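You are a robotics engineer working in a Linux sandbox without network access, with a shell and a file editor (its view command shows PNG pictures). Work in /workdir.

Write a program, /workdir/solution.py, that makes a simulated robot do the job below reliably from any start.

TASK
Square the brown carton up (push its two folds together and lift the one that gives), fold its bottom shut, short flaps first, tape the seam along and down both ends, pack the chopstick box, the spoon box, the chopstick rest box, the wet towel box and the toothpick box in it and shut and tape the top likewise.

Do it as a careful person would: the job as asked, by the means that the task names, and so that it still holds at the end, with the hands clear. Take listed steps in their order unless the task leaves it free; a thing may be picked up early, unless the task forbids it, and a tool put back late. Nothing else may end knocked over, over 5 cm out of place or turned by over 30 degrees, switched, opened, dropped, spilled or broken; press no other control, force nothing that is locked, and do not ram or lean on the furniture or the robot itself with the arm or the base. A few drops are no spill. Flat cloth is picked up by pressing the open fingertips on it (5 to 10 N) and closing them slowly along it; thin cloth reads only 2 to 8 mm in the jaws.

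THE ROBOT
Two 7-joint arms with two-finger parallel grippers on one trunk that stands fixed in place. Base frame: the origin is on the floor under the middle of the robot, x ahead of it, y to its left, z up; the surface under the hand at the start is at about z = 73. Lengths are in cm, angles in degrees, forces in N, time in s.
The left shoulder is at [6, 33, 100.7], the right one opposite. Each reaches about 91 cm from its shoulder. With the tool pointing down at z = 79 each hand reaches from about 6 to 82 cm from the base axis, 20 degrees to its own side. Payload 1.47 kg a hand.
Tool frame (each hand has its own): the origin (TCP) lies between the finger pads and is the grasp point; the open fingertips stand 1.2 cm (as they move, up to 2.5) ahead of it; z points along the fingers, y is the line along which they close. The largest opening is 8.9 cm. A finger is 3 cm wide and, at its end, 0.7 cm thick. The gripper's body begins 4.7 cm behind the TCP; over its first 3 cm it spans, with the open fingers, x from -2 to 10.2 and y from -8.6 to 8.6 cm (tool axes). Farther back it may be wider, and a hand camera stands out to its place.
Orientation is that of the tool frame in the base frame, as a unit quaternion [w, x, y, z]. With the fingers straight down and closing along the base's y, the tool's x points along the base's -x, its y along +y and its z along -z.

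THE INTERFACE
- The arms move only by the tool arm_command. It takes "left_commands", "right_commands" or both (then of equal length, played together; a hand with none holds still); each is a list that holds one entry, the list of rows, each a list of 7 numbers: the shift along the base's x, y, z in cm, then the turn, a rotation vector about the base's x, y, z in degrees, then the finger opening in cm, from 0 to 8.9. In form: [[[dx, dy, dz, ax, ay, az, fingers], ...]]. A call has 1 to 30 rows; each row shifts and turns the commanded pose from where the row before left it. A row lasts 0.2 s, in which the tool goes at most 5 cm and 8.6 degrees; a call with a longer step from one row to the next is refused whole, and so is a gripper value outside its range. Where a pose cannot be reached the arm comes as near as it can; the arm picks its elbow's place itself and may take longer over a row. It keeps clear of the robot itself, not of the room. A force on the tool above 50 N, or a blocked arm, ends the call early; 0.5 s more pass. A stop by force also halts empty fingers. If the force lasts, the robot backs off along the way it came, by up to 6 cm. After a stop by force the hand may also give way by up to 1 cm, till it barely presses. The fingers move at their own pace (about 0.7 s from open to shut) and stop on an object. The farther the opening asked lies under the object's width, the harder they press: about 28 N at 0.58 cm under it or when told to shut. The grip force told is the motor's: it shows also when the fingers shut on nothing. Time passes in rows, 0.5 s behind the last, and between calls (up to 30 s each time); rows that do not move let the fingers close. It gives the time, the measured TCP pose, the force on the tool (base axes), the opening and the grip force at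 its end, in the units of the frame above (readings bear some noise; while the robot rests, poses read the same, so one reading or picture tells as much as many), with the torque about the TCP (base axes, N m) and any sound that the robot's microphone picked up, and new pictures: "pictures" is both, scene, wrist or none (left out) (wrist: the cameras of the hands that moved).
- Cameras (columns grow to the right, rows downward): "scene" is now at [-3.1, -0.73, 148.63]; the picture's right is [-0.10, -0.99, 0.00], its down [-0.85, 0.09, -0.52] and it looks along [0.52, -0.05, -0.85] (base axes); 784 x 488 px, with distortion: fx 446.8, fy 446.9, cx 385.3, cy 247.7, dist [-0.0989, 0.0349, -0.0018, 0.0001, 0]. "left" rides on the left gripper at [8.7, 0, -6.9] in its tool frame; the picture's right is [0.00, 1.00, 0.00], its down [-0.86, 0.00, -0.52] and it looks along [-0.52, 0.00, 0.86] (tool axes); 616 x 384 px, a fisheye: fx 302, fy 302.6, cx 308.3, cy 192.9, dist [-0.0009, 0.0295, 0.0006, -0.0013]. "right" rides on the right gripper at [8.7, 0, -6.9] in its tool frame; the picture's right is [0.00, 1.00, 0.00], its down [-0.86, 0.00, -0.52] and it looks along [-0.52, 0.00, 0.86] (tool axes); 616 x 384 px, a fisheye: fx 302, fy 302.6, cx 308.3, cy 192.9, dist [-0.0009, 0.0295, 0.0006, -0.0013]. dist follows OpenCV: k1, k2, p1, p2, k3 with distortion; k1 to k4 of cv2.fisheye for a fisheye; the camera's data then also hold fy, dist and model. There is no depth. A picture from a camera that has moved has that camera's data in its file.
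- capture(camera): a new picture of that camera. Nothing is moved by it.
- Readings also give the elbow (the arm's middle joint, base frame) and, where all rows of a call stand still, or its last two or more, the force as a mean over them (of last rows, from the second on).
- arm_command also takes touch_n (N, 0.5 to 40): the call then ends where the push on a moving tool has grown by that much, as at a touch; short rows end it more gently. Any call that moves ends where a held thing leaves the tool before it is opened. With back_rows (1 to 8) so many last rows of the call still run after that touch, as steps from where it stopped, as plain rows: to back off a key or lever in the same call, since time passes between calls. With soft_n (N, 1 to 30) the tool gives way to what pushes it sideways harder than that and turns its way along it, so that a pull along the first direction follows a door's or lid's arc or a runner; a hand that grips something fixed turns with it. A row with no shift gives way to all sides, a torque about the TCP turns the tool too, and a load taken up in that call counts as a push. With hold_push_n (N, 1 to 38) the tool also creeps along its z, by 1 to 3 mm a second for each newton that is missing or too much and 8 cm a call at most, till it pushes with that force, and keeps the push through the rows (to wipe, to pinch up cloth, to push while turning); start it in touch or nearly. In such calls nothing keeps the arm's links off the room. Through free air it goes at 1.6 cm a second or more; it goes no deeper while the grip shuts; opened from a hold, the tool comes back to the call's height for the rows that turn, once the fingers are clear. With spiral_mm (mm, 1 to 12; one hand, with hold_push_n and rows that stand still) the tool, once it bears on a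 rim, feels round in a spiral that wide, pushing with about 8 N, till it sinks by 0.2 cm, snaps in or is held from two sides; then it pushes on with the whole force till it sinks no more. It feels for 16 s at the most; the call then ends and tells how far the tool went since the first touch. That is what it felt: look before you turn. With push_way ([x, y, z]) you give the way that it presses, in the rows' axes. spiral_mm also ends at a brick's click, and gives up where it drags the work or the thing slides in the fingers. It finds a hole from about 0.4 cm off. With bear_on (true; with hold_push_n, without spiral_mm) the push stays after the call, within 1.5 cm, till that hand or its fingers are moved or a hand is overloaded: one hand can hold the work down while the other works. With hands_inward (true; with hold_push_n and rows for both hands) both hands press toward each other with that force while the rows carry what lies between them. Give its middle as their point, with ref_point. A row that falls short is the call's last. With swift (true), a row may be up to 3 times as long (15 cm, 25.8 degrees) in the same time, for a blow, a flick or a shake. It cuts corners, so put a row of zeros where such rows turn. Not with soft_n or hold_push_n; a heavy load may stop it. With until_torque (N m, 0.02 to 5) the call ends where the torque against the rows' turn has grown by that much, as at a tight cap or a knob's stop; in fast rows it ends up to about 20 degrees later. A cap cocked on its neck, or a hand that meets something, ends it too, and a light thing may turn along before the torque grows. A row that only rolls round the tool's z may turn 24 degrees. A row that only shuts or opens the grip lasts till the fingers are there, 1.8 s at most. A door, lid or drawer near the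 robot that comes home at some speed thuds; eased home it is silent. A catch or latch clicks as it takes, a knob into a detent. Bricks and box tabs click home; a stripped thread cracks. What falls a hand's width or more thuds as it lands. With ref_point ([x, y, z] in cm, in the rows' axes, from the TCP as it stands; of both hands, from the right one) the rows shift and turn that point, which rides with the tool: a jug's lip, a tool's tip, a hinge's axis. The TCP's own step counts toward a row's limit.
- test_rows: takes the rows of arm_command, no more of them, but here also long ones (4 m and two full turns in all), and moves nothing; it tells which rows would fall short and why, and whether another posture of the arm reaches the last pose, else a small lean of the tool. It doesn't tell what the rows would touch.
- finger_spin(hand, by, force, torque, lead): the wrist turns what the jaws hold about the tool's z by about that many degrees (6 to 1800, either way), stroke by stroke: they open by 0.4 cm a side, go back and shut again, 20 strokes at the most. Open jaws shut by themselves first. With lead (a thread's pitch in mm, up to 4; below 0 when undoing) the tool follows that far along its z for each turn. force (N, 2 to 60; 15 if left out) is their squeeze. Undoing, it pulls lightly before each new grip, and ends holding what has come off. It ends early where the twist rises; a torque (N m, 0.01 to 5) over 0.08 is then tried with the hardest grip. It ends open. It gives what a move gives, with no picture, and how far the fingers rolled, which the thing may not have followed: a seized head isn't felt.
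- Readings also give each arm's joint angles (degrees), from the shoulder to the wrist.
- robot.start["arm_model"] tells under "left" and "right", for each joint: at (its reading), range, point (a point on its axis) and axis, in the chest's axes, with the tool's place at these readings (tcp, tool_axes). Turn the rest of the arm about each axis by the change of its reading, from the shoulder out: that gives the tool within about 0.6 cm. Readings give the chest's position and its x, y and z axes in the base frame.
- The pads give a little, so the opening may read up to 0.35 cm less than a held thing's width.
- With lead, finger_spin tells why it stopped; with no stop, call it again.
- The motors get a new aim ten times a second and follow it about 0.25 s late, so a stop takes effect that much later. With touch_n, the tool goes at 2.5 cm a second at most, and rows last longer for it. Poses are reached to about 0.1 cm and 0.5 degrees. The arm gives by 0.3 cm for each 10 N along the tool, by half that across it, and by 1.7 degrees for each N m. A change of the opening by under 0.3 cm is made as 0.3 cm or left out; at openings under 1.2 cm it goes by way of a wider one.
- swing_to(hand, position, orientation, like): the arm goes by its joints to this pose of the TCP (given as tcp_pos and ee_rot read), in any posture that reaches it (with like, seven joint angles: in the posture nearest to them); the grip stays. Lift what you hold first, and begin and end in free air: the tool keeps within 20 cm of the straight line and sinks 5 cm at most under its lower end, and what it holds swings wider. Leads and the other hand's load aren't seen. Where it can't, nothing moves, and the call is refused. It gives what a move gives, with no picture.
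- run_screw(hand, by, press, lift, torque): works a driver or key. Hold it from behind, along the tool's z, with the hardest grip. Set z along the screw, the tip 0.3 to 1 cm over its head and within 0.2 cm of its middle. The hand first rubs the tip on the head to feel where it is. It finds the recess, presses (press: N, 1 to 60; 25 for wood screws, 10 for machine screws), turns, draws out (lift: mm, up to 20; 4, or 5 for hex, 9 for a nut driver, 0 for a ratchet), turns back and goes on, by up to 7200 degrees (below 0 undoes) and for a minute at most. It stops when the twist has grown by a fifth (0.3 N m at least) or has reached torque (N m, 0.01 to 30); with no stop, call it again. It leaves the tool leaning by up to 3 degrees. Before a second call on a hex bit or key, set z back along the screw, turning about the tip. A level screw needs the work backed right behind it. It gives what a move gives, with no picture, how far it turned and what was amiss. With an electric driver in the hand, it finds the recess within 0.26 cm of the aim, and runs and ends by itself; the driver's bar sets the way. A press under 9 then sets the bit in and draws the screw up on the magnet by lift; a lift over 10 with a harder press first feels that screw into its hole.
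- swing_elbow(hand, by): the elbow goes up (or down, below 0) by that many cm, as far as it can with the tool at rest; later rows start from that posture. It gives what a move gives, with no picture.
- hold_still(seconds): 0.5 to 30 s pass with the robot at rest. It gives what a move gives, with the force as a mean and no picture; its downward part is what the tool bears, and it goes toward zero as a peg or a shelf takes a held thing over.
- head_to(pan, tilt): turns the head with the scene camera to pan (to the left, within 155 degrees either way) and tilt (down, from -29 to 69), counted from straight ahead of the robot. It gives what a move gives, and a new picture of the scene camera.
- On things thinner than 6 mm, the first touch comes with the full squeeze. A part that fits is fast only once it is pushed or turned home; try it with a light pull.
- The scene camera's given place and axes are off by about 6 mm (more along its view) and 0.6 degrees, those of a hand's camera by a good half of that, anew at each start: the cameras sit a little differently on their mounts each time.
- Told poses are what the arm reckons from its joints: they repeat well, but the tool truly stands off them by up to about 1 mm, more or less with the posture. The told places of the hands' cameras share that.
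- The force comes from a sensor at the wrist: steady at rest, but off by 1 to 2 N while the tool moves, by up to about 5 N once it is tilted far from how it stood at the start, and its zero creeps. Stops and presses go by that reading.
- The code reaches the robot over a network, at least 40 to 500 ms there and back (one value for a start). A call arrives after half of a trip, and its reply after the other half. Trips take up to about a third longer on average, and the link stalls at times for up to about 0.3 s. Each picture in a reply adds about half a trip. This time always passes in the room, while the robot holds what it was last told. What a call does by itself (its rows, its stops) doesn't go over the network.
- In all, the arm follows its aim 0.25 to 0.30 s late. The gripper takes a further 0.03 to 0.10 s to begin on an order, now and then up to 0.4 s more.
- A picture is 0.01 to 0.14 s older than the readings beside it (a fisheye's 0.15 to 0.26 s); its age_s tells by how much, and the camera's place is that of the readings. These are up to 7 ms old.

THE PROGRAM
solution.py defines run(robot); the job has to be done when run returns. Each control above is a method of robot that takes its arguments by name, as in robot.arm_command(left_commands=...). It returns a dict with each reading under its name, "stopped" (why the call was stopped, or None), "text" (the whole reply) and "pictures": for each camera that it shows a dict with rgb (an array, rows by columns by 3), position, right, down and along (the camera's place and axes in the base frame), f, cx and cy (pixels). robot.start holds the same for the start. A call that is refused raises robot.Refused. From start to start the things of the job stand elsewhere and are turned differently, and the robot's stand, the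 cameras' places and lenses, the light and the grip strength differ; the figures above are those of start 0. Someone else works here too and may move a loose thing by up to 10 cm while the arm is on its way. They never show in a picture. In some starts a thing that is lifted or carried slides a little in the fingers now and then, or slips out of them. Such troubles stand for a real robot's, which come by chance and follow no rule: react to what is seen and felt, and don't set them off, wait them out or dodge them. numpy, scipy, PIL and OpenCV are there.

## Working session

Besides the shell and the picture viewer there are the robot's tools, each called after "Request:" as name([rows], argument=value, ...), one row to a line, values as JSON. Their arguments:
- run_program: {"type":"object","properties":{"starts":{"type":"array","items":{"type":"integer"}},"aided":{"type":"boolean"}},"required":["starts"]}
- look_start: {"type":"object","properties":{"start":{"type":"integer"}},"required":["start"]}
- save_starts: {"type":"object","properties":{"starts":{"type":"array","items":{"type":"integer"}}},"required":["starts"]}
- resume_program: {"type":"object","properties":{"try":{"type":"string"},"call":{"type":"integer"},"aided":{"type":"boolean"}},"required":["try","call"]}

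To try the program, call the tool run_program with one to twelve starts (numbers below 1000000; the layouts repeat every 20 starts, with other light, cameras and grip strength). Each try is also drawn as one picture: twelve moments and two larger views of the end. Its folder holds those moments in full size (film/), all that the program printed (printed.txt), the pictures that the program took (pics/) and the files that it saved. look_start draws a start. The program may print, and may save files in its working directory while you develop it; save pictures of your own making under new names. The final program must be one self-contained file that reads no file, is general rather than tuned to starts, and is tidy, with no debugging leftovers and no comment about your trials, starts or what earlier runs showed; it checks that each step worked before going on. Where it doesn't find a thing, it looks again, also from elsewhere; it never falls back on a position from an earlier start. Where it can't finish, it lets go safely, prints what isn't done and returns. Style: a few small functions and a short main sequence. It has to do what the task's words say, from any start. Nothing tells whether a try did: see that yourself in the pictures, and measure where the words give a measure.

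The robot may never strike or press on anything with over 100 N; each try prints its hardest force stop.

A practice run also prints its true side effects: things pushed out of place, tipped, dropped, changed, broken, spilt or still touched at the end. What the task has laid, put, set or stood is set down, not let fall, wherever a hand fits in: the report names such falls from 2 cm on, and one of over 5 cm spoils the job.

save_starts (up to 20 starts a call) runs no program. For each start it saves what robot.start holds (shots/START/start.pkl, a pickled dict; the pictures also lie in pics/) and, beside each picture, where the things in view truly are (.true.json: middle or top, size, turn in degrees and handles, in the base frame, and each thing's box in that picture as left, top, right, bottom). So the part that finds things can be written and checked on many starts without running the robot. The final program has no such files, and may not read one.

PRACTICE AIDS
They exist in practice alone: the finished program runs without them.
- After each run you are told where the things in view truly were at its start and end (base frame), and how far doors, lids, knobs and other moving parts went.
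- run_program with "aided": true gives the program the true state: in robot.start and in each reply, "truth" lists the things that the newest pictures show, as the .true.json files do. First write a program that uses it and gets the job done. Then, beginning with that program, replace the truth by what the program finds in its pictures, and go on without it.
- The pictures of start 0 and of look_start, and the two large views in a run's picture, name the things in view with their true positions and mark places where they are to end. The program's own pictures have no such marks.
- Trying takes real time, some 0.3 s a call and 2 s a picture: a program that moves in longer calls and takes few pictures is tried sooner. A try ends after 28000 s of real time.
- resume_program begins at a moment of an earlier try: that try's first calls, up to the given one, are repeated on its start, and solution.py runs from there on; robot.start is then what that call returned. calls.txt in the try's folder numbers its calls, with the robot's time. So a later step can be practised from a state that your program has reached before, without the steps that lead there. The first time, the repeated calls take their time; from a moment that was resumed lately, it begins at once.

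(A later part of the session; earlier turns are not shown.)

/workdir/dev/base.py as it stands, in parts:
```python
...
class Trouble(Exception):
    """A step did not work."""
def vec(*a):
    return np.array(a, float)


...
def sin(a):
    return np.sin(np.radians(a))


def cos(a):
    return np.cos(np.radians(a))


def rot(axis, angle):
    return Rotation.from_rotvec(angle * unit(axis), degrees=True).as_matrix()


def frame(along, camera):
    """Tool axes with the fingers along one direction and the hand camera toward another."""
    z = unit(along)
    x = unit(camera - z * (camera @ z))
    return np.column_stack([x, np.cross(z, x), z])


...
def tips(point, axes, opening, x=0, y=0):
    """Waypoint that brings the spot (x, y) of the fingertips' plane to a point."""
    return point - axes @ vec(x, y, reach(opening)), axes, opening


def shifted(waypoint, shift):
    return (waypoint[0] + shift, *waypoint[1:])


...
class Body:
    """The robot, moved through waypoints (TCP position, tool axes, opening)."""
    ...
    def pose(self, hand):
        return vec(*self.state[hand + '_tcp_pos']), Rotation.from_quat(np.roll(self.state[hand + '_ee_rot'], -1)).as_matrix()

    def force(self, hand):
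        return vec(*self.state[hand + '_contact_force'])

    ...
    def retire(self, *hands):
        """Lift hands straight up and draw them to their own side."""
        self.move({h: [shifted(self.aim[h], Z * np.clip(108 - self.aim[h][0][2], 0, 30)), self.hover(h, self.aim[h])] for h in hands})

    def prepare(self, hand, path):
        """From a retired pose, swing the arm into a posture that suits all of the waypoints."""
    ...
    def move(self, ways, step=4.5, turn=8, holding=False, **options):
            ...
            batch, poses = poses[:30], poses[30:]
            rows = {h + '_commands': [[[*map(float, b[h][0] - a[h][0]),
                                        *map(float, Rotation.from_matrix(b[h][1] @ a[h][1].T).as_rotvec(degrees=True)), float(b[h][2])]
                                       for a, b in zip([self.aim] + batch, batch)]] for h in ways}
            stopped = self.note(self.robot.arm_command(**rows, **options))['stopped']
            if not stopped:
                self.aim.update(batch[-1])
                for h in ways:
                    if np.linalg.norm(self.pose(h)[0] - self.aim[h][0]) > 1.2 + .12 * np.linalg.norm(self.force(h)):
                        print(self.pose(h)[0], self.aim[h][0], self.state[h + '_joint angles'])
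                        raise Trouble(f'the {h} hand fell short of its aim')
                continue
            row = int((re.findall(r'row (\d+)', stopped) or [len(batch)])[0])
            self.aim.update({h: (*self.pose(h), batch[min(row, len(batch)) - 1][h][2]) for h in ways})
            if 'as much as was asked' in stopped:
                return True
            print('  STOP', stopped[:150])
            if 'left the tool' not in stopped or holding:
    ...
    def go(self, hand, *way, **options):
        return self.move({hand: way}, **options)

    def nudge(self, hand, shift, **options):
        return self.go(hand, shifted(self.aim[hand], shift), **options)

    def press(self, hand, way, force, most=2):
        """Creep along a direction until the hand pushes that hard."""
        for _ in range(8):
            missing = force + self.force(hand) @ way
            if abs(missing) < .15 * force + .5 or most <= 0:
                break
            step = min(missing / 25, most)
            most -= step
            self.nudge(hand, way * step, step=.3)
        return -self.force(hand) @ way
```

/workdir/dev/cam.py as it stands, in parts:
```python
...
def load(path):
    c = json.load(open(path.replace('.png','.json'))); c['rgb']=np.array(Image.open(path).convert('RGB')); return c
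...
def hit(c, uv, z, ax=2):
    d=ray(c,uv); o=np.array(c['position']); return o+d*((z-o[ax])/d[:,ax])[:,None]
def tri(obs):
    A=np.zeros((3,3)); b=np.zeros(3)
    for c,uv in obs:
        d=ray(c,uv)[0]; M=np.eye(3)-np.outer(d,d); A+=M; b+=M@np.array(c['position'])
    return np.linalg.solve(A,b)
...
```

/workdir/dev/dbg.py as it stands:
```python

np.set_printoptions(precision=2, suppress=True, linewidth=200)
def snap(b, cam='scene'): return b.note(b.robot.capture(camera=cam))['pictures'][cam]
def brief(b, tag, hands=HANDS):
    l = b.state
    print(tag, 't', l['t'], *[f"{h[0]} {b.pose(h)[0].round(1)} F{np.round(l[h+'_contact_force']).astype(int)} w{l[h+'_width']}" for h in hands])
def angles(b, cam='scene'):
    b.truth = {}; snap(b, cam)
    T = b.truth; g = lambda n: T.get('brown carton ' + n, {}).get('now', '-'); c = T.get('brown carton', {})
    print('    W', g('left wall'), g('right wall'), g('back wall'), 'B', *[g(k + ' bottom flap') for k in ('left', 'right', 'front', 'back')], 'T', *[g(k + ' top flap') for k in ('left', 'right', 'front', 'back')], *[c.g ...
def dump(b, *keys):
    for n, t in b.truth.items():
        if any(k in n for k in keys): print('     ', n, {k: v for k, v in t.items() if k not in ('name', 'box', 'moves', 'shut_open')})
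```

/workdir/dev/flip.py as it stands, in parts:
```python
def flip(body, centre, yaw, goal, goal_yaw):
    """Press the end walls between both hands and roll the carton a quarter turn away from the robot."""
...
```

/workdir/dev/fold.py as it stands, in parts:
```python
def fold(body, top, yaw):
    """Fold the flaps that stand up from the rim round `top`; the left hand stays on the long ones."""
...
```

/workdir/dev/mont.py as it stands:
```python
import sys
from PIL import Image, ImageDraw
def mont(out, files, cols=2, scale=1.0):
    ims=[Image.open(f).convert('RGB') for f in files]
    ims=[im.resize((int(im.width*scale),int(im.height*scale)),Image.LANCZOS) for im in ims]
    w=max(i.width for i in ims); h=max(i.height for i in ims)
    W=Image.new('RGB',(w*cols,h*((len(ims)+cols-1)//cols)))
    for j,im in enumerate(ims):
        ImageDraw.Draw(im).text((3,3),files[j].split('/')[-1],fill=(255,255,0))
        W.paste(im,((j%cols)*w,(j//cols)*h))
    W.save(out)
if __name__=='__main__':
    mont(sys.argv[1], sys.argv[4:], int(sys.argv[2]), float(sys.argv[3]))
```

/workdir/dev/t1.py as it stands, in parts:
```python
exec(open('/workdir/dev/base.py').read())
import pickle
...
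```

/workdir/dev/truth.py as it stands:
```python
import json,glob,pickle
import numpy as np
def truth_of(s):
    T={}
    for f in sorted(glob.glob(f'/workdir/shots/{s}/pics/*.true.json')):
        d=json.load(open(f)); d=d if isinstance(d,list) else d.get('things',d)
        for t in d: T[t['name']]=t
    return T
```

```bash
cd /workdir; python3 - <<'E'
import re
s=open('dev/base.py').read()
old=s[s.index('    def press(self'):]
new='''    def press(self, hand, way, force, stiffness=25, most=2, rest=np.zeros(3)):
        """Creep along a direction until the hand pushes that hard; tell how far it went."""
        gone = 0
        for _ in range(8):
            missing = force + (self.force(hand) - rest) @ way
            if abs(missing) < .12 * force + .5:
                return gone
            step = min(missing / stiffness, most - gone)
            gone += step
            self.nudge(hand, way * step, step=.3)
        raise Trouble(f'the {hand} hand feels nothing to press on')
'''
open('dev/base.py','w').write(s.replace(old,new))
E
cat > dev/tape.py <<'E'


def gun_pose(roller, way, tilt):
    """Waypoint of the hand that holds the gun with its roller at a point, going one way, the handle tilted ahead."""
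    down, behind = -Z * cos(tilt) - way * sin(tilt), Z * sin(tilt) - way * cos(tilt)
    return roller - down * 18.25 + behind * 3.35, frame(np.cross(behind, down), down), 0


def take_gun(body, grip, yaw):
    at = lambda up, opening: (grip + Z * up, frame(-Z, rot(Z, yaw)[:, 0]), opening)
    body.prepare('right', [at(14, 6), at(0, 6)])
    body.go('right', at(14, 6), at(4, 6), at(0, 6), step=3)
    body.go('right', at(0, 0), at(0, 0), at(0, 0)); brief(body, 'grip')
    body.go('right', at(3, 0), step=1, holding=True); brief(body, 'lift')
    body.retire('right'); brief(body, 'up')


def tape(body, top, yaw):
    across, along = rot(Z, yaw)[:, :2].T
    at = lambda place, up, tilt=0: gun_pose(top + along * place + Z * up, along, tilt)
    left = lambda place, out, up, lean=0: tips(top + along * place + across * out + Z * up, frame(across * sin(lean) - Z * cos(lean), across), 0)
    def log(tag):
        p, R = body.pose('right'); roller = p + R[:, 0] * 18.25 - np.cross(R[:, 0], R[:, 2]) * 3.35 - top
        print(tag, roller.round(1), 'F', (body.force('right') - rest).round(0), np.round(body.state['right_joint angles']).astype(int), *[x for x in body.state['text'].split('\n') if 'hear' in x])
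    rest = 0
    turning = [(vec(45, -32, 112), rot(Z, -45) @ frame(X - Z, X), 0), (vec(45, -30, top[2] + 24), rot(Z, -45) @ frame(X, -Z), 0), at(-19, 3)]
    for w in turning:
        body.go('right', w, holding=True); log('turn')
    body.go('right', at(-16, -6), at(-14.6, -6), step=2, holding=True)
    rest = body.force('right')
    wall = -14.6 + body.press('right', along, 7, 6, 4, rest); log(wall)
    body.go('right', at(wall, 0), at(-13.1, 1.3), at(-12.4, 2), at(-12, 1.8), step=1, holding=True); log('corner')
    level = 1.8 - body.press('right', -Z, 8, 25, 2, rest); log(level)
    for place, tilt in ((-7, 0), (-2, 0), (4, 22), (10, 45)):
        body.go('right', at(place, level, tilt), step=1, turn=4, holding=True); log(place)
        level -= body.press('right', -Z, 8, 25 - tilt / 3, 1, rest)
        if place == -2:
            body.go('left', shifted(body.aim['left'], Z * 3), shifted(body.aim['left'], Z * 12 + along * 8), left(42, 5, 25, 30))
    body.go('left', left(22, 8, 29, 40), left(0, 4, 24, 20), left(-3, 0, 3)); print(body.state['left_joint angles']); snap(body)
    body.go('left', left(-3, 0, .2), step=1)
    body.press('left', -Z, 18); brief(body, 'pin')
    body.go('right', at(12.4, level, 45), at(13.6, 1, 45), at(14.1, 0, 45), at(14, -.5, 45), step=.7, holding=True); log('edge')
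    wall = 14 - body.press('right', -along, 7, 10, 3, rest); log(wall)
    body.go('right', at(wall, -6, 45), step=1, holding=True); log('down'); angles(body)
    body.go('right', at(15.5, -6, 45), step=1, holding=True); log('off')
    body.go('left', left(-3, 0, 3), left(0, 4, 24, 20), left(22, 8, 29, 40), left(42, 5, 25, 30))
    body.go('right', at(15.5, 4, 45), at(0, 5, 10), *turning[::-1], holding=True); log('back')
E
cat > dev/m.py <<'E'
def run(robot):
    b = Body(robot); b.aim = {'left': (*b.aim['left'][:2], 8), 'right': (*b.aim['right'][:2], 0)}
    b.press('left', -Z, 22)
    tape(b, vec(44.6, 5.1, 92.5), 0)
    b.go('right', (vec(40, -30, 100), frame(-Z, X), 0)); print(b.state['right_joint angles']); angles(b)
    b.go('left', (vec(44, 28, 104), frame(-Z, Y), 8.9)); snap(b, 'left')
    b.go('left', (vec(44, 20, 118), frame(-Z, X), 8.9), (vec(44.5, -14, 110), frame(-Z, -Y), 8.9)); snap(b, 'left')
E
cat > dev/mk.sh <<'E'
cd /workdir; cat dev/base.py dev/dbg.py dev/flip.py dev/fold.py dev/tape.py dev/m.py > solution.py
E
sh dev/mk.sh; python3 -c "import solution"
```

```text
(no output)
```

Request:
resume_program(try="016_start0", call=108, aided=true)

```text
start 0: the program crashed; ended at 225 s after 12 calls; force stops 0; side effects: ware carton back bottom is still touched; ware carton front bottom is still touched; ware gun is still touched; picture: runs/023_start0/film.png
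truly, at the start (base frame, cm): brown carton middle [43.6, 10.6, 74.0], turned -90.0 degrees; chopstick box middle [47.3, -44.5, 75.3], turned 166.0 degrees; brown carton inside top [39.1, 10.6, 82.6], turned -90.0 degrees; spoon box middle [32.3, 33.6, 75.6], turned -88.0 degrees; chopstick rest box middle [40.3, 33.1, 75.3], turned -93.0 degrees; wet towel box middle [48.4, 36.8, 75.6], turned 74.0 degrees; toothpick box middle [59.9, 30.8, 75.4], turned -14.0 degrees; brown carton back bottom flap middle [34.2, -6.4, 75.0], turned to 0.0 degrees (shut 90.0, open 0.0); brown carton back wall middle [43.5, -6.4, 75.0], turned to 178.0 degrees (shut 90.0, open 0.0); teal prep board middle [44.1, 1.1, 73.4], turned -90.0 degrees; brown carton back top flap middle [52.9, -6.4, 75.0], turned to 0.0 degrees (shut 90.0, open 0.0); brown carton left wall middle [43.6, 14.1, 74.7], turned to 2.0 degrees (shut 90.0, open 0.0); brown carton left bottom flap middle [34.6, 14.1, 74.7], turned to 0.0 degrees (shut 90.0, open 0.0); brown carton front bottom flap middle [34.2, 10.6, 74.0], turned to 0.0 degrees (shut 90.0, open 0.0); brown carton left top flap middle [52.6, 14.1, 74.7], turned to 0.0 degrees (shut 90.0, open 0.0); red tape gun middle [43.9, -28.4, 76.7], turned 0.0 degrees
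truly, at the end (base frame, cm): brown carton middle [36.0, 5.2, 87.4], turned -90.0 degrees; chopstick box middle [47.3, -44.5, 75.3], turned 166.0 degrees; brown carton inside top [44.7, 5.1, 91.9], turned -90.0 degrees; spoon box middle [32.3, 33.6, 75.6], turned -88.0 degrees; chopstick rest box middle [40.3, 33.1, 75.3], turned -93.0 degrees; wet towel box middle [48.4, 36.8, 75.6], turned 74.0 degrees; toothpick box middle [59.9, 30.9, 75.4], turned -14.0 degrees; brown carton left bottom flap middle [44.7, 12.9, 92.1], turned to 90.0 degrees (shut 90.0, open 0.0); red tape gun middle [45.4, -12.6, 101.3], turned -75.0 degrees; brown carton front bottom flap middle [40.3, 5.1, 92.5], turned to 90.3 degrees (shut 90.0, open 0.0); brown carton back bottom flap middle [49.0, 5.0, 92.5], turned to 90.3 degrees (shut 90.0, open 0.0); brown carton left wall middle [44.8, 17.2, 87.4], turned to 89.8 degrees (shut 90.0, open 0.0); brown carton back wall middle [53.3, 5.0, 87.4], turned to 90.2 degrees (shut 90.0, open 0.0); brown carton right bottom flap middle [44.6, -2.8, 92.1], turned to 90.0 degrees (shut 90.0, open 0.0); brown carton right wall middle [44.6, -7.1, 87.4], turned to 89.8 degrees (shut 90.0, open 0.0); brown carton left top flap middle [44.8, 17.2, 78.4], turned to 0.0 degrees (shut 90.0, open 0.0)
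truly, parts that move: brown carton back bottom flap turns from 90 (shut) to 0 (open) degrees: 0 at the start, 0 to 90.3 on the way, 90.3 at the end; brown carton back wall turns from 90 (shut) to 0 (open) degrees: 178 at the start, 90.2 to 178 on the way, 90.2 at the end; brown carton back top flap turns from 90 (shut) to 0 (open) degrees: 0 at the start, 0 to 0 on the way, 0 at the end; brown carton left wall turns from 90 (shut) to 0 (open) degrees: 2 at the start, 2 to 89.8 on the way, 89.8 at the end; brown carton left bottom flap turns from 90 (shut) to 0 (open) degrees: 0 at the start, 0 to 90 on the way, 90 at the end; brown carton front bottom flap turns from 90 (shut) to 0 (open) degrees: 0 at the start, 0 to 90.3 on the way, 90.3 at the end; brown carton left top flap turns from 90 (shut) to 0 (open) degrees: 0 at the start, 0 to 0 on the way, 0 at the end; brown carton right bottom flap turns from 90 (shut) to 0 (open) degrees: 90 at the start, 90 to 90 on the way, 90 at the end
turn [  7.3 -48.5  32.4] F [ 0. -0. -3.] [-20 -43  30 139 -18  52  60]
turn [ -3.4 -39.8   5.8] F [ 1. -2. -3.] [-48 -89  67 161  46  10 173]
turn [  0.2 -28.4   2.9] F [ 1. -2. -3.] [  1 -36  33 171  23 -44 155]
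Traceback (most recent call last):
  File "solution.py", line 365, in run
    tape(b, vec(44.6, 5.1, 92.5), 0)
    ~~~~^^^^^^^^^^^^^^^^^^^^^^^^^^^^
  File "solution.py", line 345, in tape
    wall = -14.6 + body.press('right', along, 7, 6, 4, rest); log(wall)
                   ~~~~~~~~~~^^^^^^^^^^^^^^^^^^^^^^^^^^^^^^^
  File "solution.py", line 215, in press
    raise Trouble(f'the {hand} hand feels nothing to press on')
<run_path>.Trouble: the right hand feels nothing to press on
```

```bash
cd /workdir; tail -14 runs/023_start0/calls.txt; python3 dev/mont.py v/a.png 2 0.8 runs/023_start0/film/0[2468]*.png runs/023_start0/film/1[01]*.png
```

```text
107 200.3 s arm_command
108 203.4 s arm_command
109 205.8 s arm_command
110 210.6 s arm_command
111 212.8 s arm_command
112 214.9 s arm_command
113 216.5 s arm_command
114 218.1 s arm_command
115 219.7 s arm_command
116 220.9 s arm_command
117 222.0 s arm_command
118 223.0 s arm_command
119 224.0 s arm_command
120 225.1 s arm_command
```

View /workdir/v/a.png

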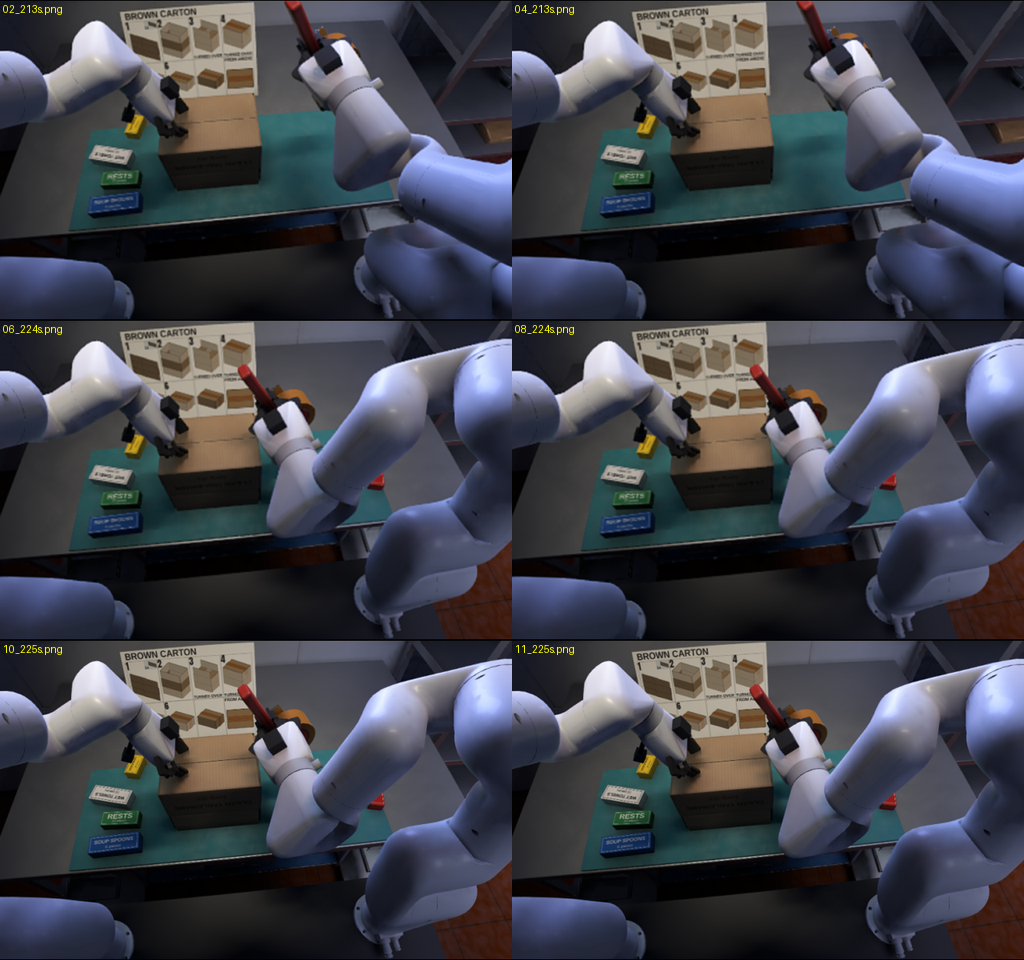

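```bash
cd /workdir; python3 - <<'E'
s=open('dev/base.py').read()
s=s.replace('''                    if np.linalg.norm(self.pose(h)[0] - self.aim[h][0]) > 1.2 + .12 * np.linalg.norm(self.force(h)):
''','''                    off = [np.linalg.norm(a - b) for a, b in zip(self.pose(h), self.aim[h])]
                    if max(off[0], 12 * off[1]) > 1.2 + .15 * np.linalg.norm(self.force(h)):
''')
open('dev/base.py','w').write(s)
s=open('dev/tape.py').read()
s=s.replace("turning = [(vec(45, -32, 112), rot(Z, -45) @ frame(X - Z, X), 0), (vec(45, -30, top[2] + 24), rot(Z, -45) @ frame(X, -Z), 0), at(-19, 3)]",
"turning = [(vec(44, -32, 111), frame(vec(1, -1.4, -1), Y), 0), (vec(46, -30, top[2] + 23), rot(Z, -25) @ frame(X, -Z), 0), at(-19, 3)]")
open('dev/tape.py','w').write(s)
E
sh dev/mk.sh
```

```text
(no output)
```

Request:
resume_program(try="016_start0", call=108, aided=true)

```text
start 0: the program ran to its end; ended at 290 s after 43 calls; force stops 0; side effects: ware gun is still touched; picture: runs/024_start0/film.png
truly, at the start (base frame, cm): brown carton middle [43.6, 10.6, 74.0], turned -90.0 degrees; chopstick box middle [47.3, -44.5, 75.3], turned 166.0 degrees; brown carton inside top [39.1, 10.6, 82.6], turned -90.0 degrees; spoon box middle [32.3, 33.6, 75.6], turned -88.0 degrees; chopstick rest box middle [40.3, 33.1, 75.3], turned -93.0 degrees; wet towel box middle [48.4, 36.8, 75.6], turned 74.0 degrees; toothpick box middle [59.9, 30.8, 75.4], turned -14.0 degrees; brown carton back bottom flap middle [34.2, -6.4, 75.0], turned to 0.0 degrees (shut 90.0, open 0.0); brown carton back wall middle [43.5, -6.4, 75.0], turned to 178.0 degrees (shut 90.0, open 0.0); teal prep board middle [44.1, 1.1, 73.4], turned -90.0 degrees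; brown carton back top flap middle [52.9, -6.4, 75.0], turned to 0.0 degrees (shut 90.0, open 0.0); brown carton left wall middle [43.6, 14.1, 74.7], turned to 2.0 degrees (shut 90.0, open 0.0); brown carton left bottom flap middle [34.6, 14.1, 74.7], turned to 0.0 degrees (shut 90.0, open 0.0); brown carton front bottom flap middle [34.2, 10.6, 74.0], turned to 0.0 degrees (shut 90.0, open 0.0); brown carton left top flap middle [52.6, 14.1, 74.7], turned to 0.0 degrees (shut 90.0, open 0.0); red tape gun middle [43.9, -28.4, 76.7], turned 0.0 degrees
truly, at the end (base frame, cm): brown carton middle [35.8, 5.1, 87.4], turned -90.0 degrees; chopstick box middle [47.3, -44.5, 75.3], turned 166.0 degrees; brown carton inside top [44.5, 5.1, 91.9], turned -90.0 degrees; spoon box middle [32.3, 33.6, 75.6], turned -88.0 degrees; chopstick rest box middle [40.3, 33.1, 75.3], turned -93.0 degrees; wet towel box middle [48.4, 36.8, 75.6], turned 74.0 degrees; toothpick box middle [59.9, 30.9, 75.4], turned -14.0 degrees; red tape gun middle [44.1, -28.3, 100.1], turned 0.0 degrees; brown carton right bottom flap middle [44.4, -2.8, 92.1], turned to 90.0 degrees (shut 90.0, open 0.0); brown carton right wall middle [44.4, -7.1, 87.4], turned to 89.9 degrees (shut 90.0, open 0.0); brown carton back bottom flap middle [48.9, 5.0, 92.5], turned to 90.3 degrees (shut 90.0, open 0.0); brown carton front bottom flap middle [40.1, 5.1, 92.5], turned to 90.3 degrees (shut 90.0, open 0.0); brown carton back wall middle [53.2, 5.0, 87.4], turned to 90.1 degrees (shut 90.0, open 0.0); brown carton right top flap middle [44.4, -7.1, 78.5], turned to -0.0 degrees (shut 90.0, open 0.0); brown carton left bottom flap middle [44.5, 12.9, 92.1], turned to 90.0 degrees (shut 90.0, open 0.0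); brown carton front top flap middle [35.9, 5.1, 78.1], turned to 0.9 degrees (shut 90.0, open 0.0)
truly, parts that move: brown carton back bottom flap turns from 90 (shut) to 0 (open) degrees: 0 at the start, 0 to 90.3 on the way, 90.3 at the end; brown carton back wall turns from 90 (shut) to 0 (open) degrees: 178 at the start, 90.1 to 178 on the way, 90.1 at the end; brown carton back top flap turns from 90 (shut) to 0 (open) degrees: 0 at the start, 0 to 0.8 on the way, 0.8 at the end; brown carton left wall turns from 90 (shut) to 0 (open) degrees: 2 at the start, 2 to 89.9 on the way, 89.9 at the end; brown carton left bottom flap turns from 90 (shut) to 0 (open) degrees: 0 at the start, 0 to 90.1 on the way, 90 at the end; brown carton front bottom flap turns from 90 (shut) to 0 (open) degrees: 0 at the start, 0 to 90.3 on the way, 90.3 at the end; brown carton left top flap turns from 90 (shut) to 0 (open) degrees: 0 at the start, 0 to 0 on the way, 0 at the end; brown carton right bottom flap turns from 90 (shut) to 0 (open) degrees: 90 at the start, 90 to 90.1 on the way, 90 at the end
turn [ 10.9 -24.1  11.8] F [ 0. -1. -3.] [ 14 -33  15 140 -55  71 -25]
turn [  2.8 -32.1   4.8] F [ 2. -2. -2.] [  16  -48    7  159 -105   48  -61]
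turn [ -0.  -19.1   3. ] F [ 1. -2. -3.] [  26  -46    7  159 -120   36  -50]
-12.399999999999999 [  0.1 -13.2  -6.1] F [-0. -6.  0.] [  30  -26   20  158 -117   57  -36]
corner [  0.  -12.    1.9] F [-0.  0.  0.] [  31  -34   16  153 -111   48  -49] heard: rip
0.536 [  0.1 -12.6   0.7] F [-1. -5.  7.] [  31  -33   16  154 -112   49  -48]
-7 [ 0.4 -8.4  0.9] F [-0. -8. 14.] [  32  -25   22  147 -107   55  -50]
-2 [ 0.1 -2.2  1.2] F [-0. -0.  8.] [  33  -16   27  140 -104   61  -50] heard: rip, snap, rip
  STOP stopped in row 3 (left hand): the held thing left the tool; the commanded pose is now the measured one
4 [0.1 4.  1.3] F [ 0. -1.  7.] [  38   10   35  116 -105   79  -77] heard: rip, rip
10 [-0.1  9.8  1.2] F [-0. -0.  5.] [  52   36   32   88 -111   89 -108] heard: rip, rip
[11.2, 4.7, 28.3, 109.9, -2.1, 65.8, 40.4]
pin t 255.7 l [44.8  2.  95.1] F[-2  4 17] w0.0 r [ 44.6  25.5 108.9] F[ 2 -2  4] w2.2
edge [-0.1 14.1 -0.4] F [ 0.  0. -0.] [  57   45   30   76 -113   90 -110] heard: rip
12.68 [-0.1 13.4 -0.5] F [0. 6. 0.] [  56   42   31   80 -113   89 -107]
down [-0.1 13.3 -6. ] F [0. 5. 0.] [  56   47   31   81 -115   91 -102] heard: rip
    W 89.9 89.9 90.1 B 90.0 - 90.3 90.3 T 0.0 -0.0 -0.5 - [36.0, 5.1, 87.4] -90.0 90
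off [ 0.  15.4 -5.9] F [0. 0. 0.] [  59   52   30   72 -116   91 -107]
back [ 10.9 -24.3  11.9] F [-1.  1.  0.] [ 15 -33  14 140 -56  72 -24] heard: snap
[7.6, -25.9, -2.4, 135.9, -0.8, 70.4, 6.1]
    W - 89.9 90.1 B - 90.0 90.3 90.3 T - -0.0 0.9 - [35.8, 5.1, 87.4] -90.0 90
```

```bash
cd /workdir; ls runs/024_start0/pics/*.png; python3 dev/mont.py v/a.png 2 1 $(ls runs/024_start0/pics/*.png | tail -5)
```

```text
runs/024_start0/pics/168_scene.png
runs/024_start0/pics/179_scene.png
runs/024_start0/pics/185_scene.png
runs/024_start0/pics/187_left.png
runs/024_start0/pics/189_left.png
```

View /workdir/v/a.png

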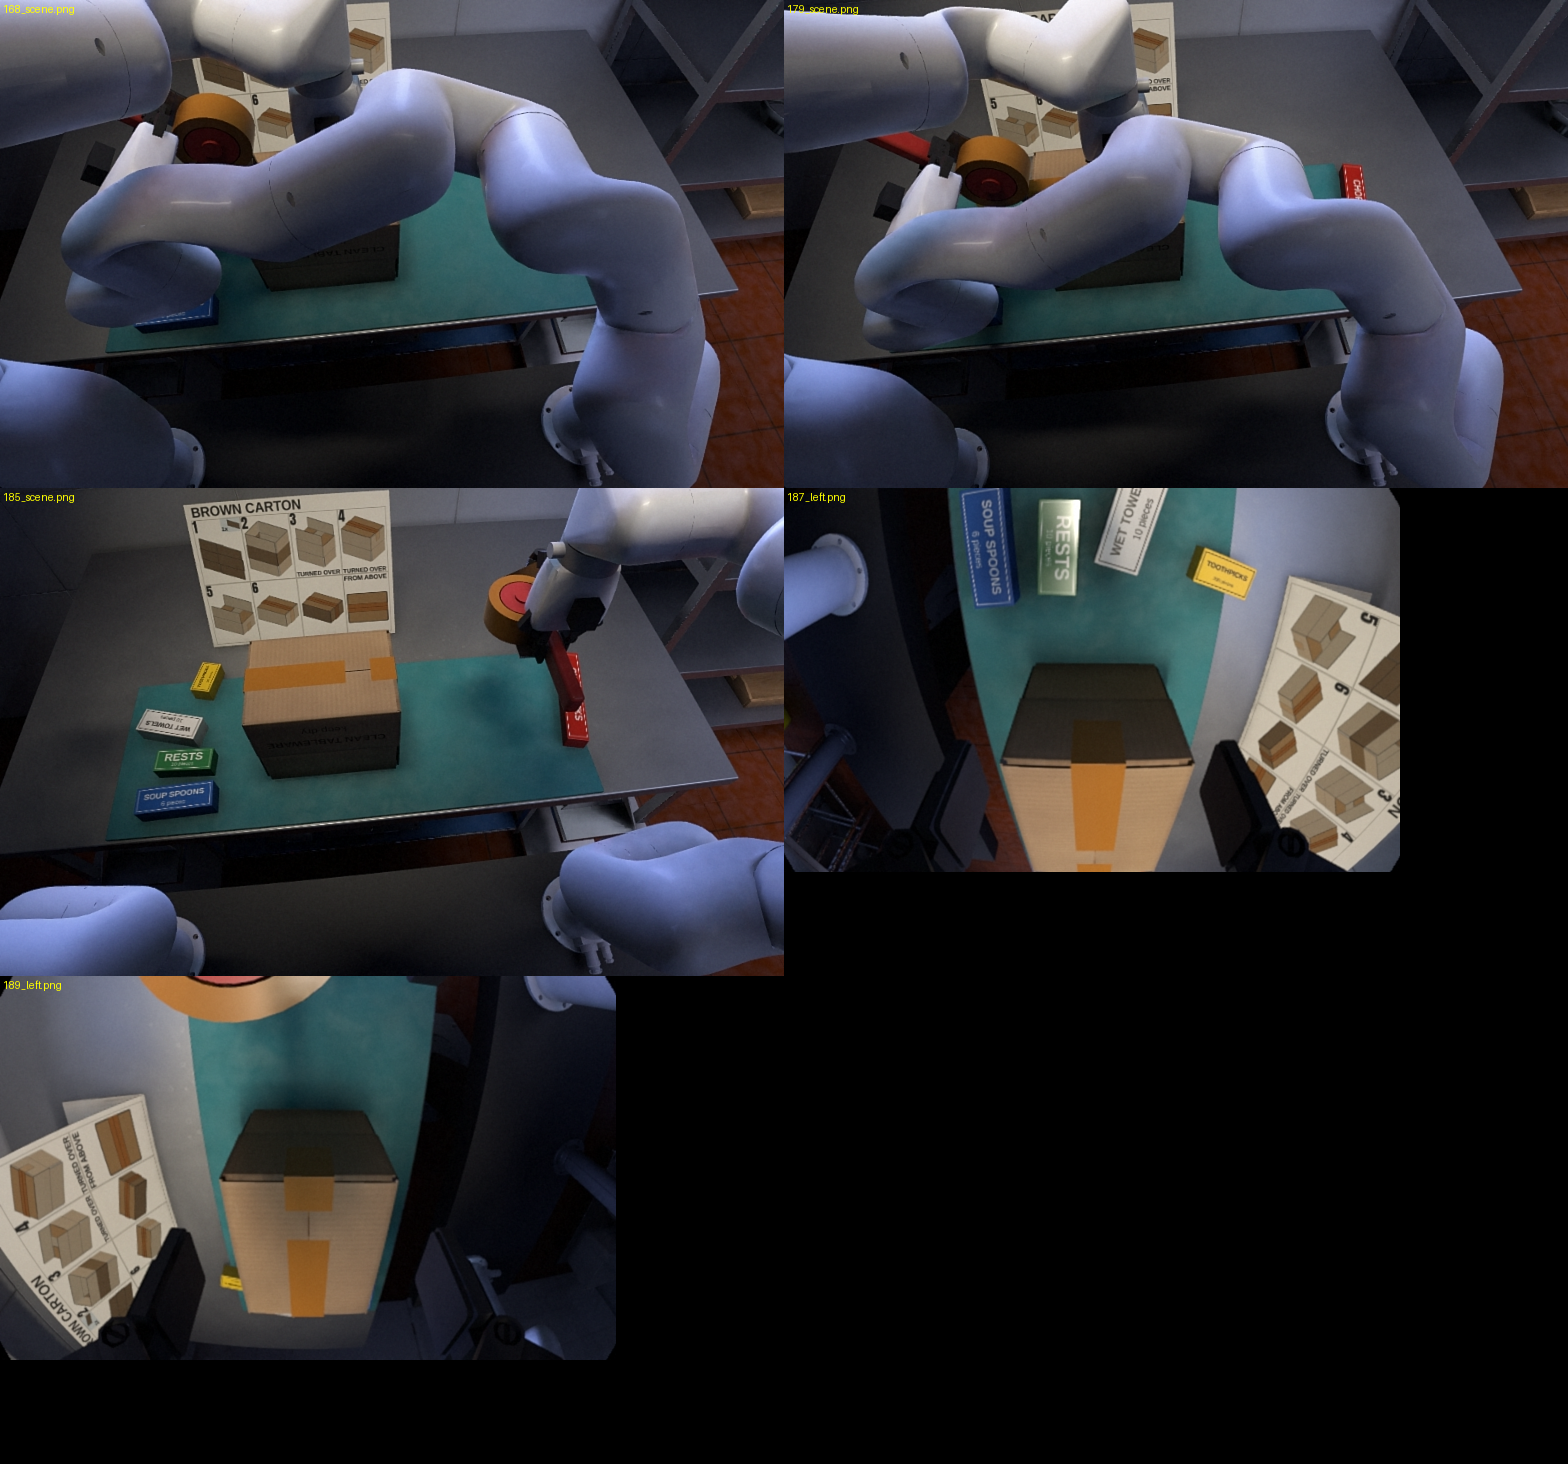

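```bash
cd /workdir; cat > /tmp/c.py <<'E'
import sys; sys.path.insert(0,'dev')
from truth import *
for s in range(20):
    T=truth_of(s); g=lambda n: (lambda t:'%3.0f %3.0f %4.1f %4.0f'%(*t['centre'],t['yaw']))(T[n]) if n in T else ' '*17
    print('%2d'%s,' | '.join(g(n) for n in ('brown carton','red tape gun','chopstick box','spoon box','chopstick rest box','wet towel box','toothpick box')))
T=truth_of(0)
for n in ('brown carton','brown carton inside','red tape gun','spoon box','teal prep board','brown carton back wall'): print(T[n])
E
python3 /tmp/c.py
```

```text
 0  44  11 74.0  -90 |  44 -28 76.7    0 |  47 -44 75.3  166 |  32  34 75.6  -88 |  40  33 75.3  -93 |  48  37 75.6   74 |  60  31 75.4  -14
 1  66  10 74.0  -90 |  66 -28 76.7    0 |  70 -44 75.3  146 |  54  34 75.6  -88 |  62  33 75.3  -93 |  70  34 75.6  -89 |  79  37 75.4 -168
 2  44   4 74.0  -89 |                   |  45 -47 75.3    1 |  33  26 75.6  -92 |  40  28 75.3  -86 |  48  27 75.6  -88 |  59  29 75.4  145
 3  49   5 74.0  -89 |                   |  50 -46 75.3    1 |  37  28 75.6  -87 |  45  28 75.3  -92 |  55  37 75.6   97 |  64  29 75.4   99
 4  43   6 74.0  -90 |                   |  46 -46 75.3    6 |  31  27 75.6   97 |  45  27 75.3   90 |  49  38 75.6    9 |  62  33 75.3  132
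 5  44  13 74.0  -89 |  46 -26 76.7    1 |  50 -40 75.3  171 |  33  36 75.6  -87 |  42  42 75.3  -94 |  49  36 75.6  -88 |  58  41 75.4    3
 6  49  21 74.0  -90 |  50 -18 76.7    0 |  58 -32 75.3  169 |  35  48 75.6   82 |  47  51 75.3 -176 |  66  50 75.6  169 |  64  39 75.4 -149
 7  45   4 74.0  -89 |  45 -35 76.7    1 |  41 -51 75.3 -162 |  30  34 75.6  100 |  41  26 75.3  -92 |  52  27 75.6 -111 |  63  28 75.3  174
 8  38  12 74.0  -90 |                   |  38 -39 75.3    0 |  26  36 75.6  -88 |  34  35 75.3  -93 |  42  36 75.6  -89 |  54  29 75.4   80
 9  40   9 74.0  -91 |                   |  41 -45 75.3 -178 |  28  41 75.6  -82 |  31  28 75.3 -169 |  39  41 75.6   87 |  58  28 75.4 -117
10  44   6 74.0  -91 |                   |  41 -50 75.2   -6 |  30  33 75.6   89 |  39  32 75.3  -91 |  49  33 75.6  -92 |  59  34 75.4 -118
11  40  17 74.0  -90 |                   |  41 -34 75.3    0 |  29  40 75.6  -88 |  37  40 75.3  -93 |  45  40 75.6  -89 |  55  41 75.4   71
12  45   9 74.0  -89 |                   |  48 -43 75.3    1 |  33  32 75.6  -87 |  41  35 75.3  -83 |  49  32 75.6  -88 |  62  35 75.4  172
13  45  -2 74.0  -91 |  45 -41 76.7   -1 |  38 -56 75.3  -15 |  34  21 75.6  -89 |  42  17 75.3   97 |  50  21 75.6  -90 |  59  14 75.4   36
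14  49  21 74.0  -89 |  50 -18 76.7    1 |  59 -35 75.2  176 |  37  44 75.6  -87 |  45  44 75.3  -92 |  53  44 75.6  -88 |  62  37 75.4  -17
15  49  14 74.0  -90 |  49 -25 76.7    0 |  49 -38 75.3    0 |  35  39 75.6   92 |  46  37 75.3  -93 |  56  44 75.6  -47 |  62  31 75.4 -127
16  39   9 74.0  -91 |  39 -30 76.7   -1 |  39 -47 75.3 -146 |  25  31 75.6  -95 |  37  35 75.3 -121 |  55  39 75.6   77 |  53  24 75.4   -4
17  40  14 74.0  -90 |                   |  40 -38 75.3    0 |  24  41 75.6  -90 |  36  36 75.3  -93 |  44  36 75.6  -89 |  57  40 75.4   39
18                   |                   |  70 -42 75.2    5 |  53  37 75.6  -88 |  61  36 75.3  -93 |  69  37 75.6  -89 |  77  39 75.4  167
19  40  -4 74.0  -90 |                   |  50 -52 75.3  -10 |  29  22 75.6  -88 |  37  21 75.3  -93 |  45  22 75.6  -89 |  57  16 75.4  -79
{'name': 'brown carton', 'centre': [43.6, 10.6, 74.0], 'size': [24.0, 10.1, 0.4], 'yaw': -90.0, 'tilt': 0, 'foot_top_z': [73.8, 74.1]}
{'name': 'brown carton inside', 'top': [39.1, 10.6, 82.6], 'size': [22.8, 15.8], 'yaw': -90.0}
{'name': 'red tape gun', 'centre': [43.9, -28.4, 76.7], 'size': [30.7, 12.5, 5.8], 'yaw': 0.0, 'tilt': 0, 'foot_top_z': [73.8, 79.6], 'handles': [[34.5, -30.1, 76.7]], 'box': [464, 157, 537, 299]}
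{'name': 'spoon box', 'centre': [32.3, 33.6, 75.6], 'size': [14.0, 5.0, 3.6], 'yaw': -88.0, 'tilt': 0, 'foot_top_z': [73.8, 77.4], 'box': [133, 291, 220, 335]}
{'name': 'teal prep board', 'centre': [44.1, 1.1, 73.4], 'size': [92.0, 35.0, 0.8], 'yaw': -90.0, 'tilt': 0, 'foot_top_z': [73.0, 73.8], 'box': [104, 164, 605, 355]}
{'name': 'brown carton back wall', 'centre': [43.5, -6.4, 75.0], 'moves': 'turns', 'axis': [-1.0, 0.0, 0.0], 'pivot': [43.5, -18.4, 74.8], 'now': 178.0, 'shut_open': [90.0, 0.0], 'box': [328, 216, 456, 272]}
```

```bash
cd /workdir; cat > /tmp/d.py <<'E'
import sys; sys.path.insert(0,'dev')
from cam import *
s=load('runs/024_start0/pics/185_scene.png'); l=load('runs/024_start0/pics/189_left.png'); l2=load('runs/024_start0/pics/187_left.png')
print('bottom left',hit(s,[213,158],73),'bottom right',hit(s,[395,145],73))
print('top right',tri([(s,[389,2]),(l,[0,168])]))
for uv in ([184,17],[389,2]):
    for x in (64,68,72,76): print(uv,hit(s,uv,x,0).round(1),end=' ')
    print()
print('rear foot',hit(l,[63,127],73),'front foot',hit(l,[143,118],73),'left front',hit(l2,[505,88],73),'rear',hit(l2,[560,92],73))
E
python3 /tmp/d.py; python3 dev/mont.py v/a.png 4 0.5 $(for i in $(seq 0 19); do ls shots/$i/pics/*scene.png; done)
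```

```text
bottom left [[71.07775965 31.72339533 73.        ]] bottom right [[ 70.52883984 -10.45205123  73.        ]]
top right [ 88.31257421 -11.13273041  94.26067217]
[184, 17] [[ 64.   23.4 111. ]] [184, 17] [[ 68.   24.9 108.8]] [184, 17] [[ 72.   26.3 106.5]] [184, 17] [[ 76.   27.7 104.3]] 
[389, 2] [[ 64.   -8.1 111. ]] [389, 2] [[ 68.   -8.5 108.8]] [389, 2] [[ 72.   -9.  106.6]] [389, 2] [[ 76.   -9.4 104.3]] 
rear foot [[ 91.13394861 -10.48180215  73.        ]] front foot [[ 71.96753283 -10.39514957  73.        ]] left front [[72.40470055 31.1430556  73.        ]] rear [[83.85292018 32.10709889 73.        ]]
```

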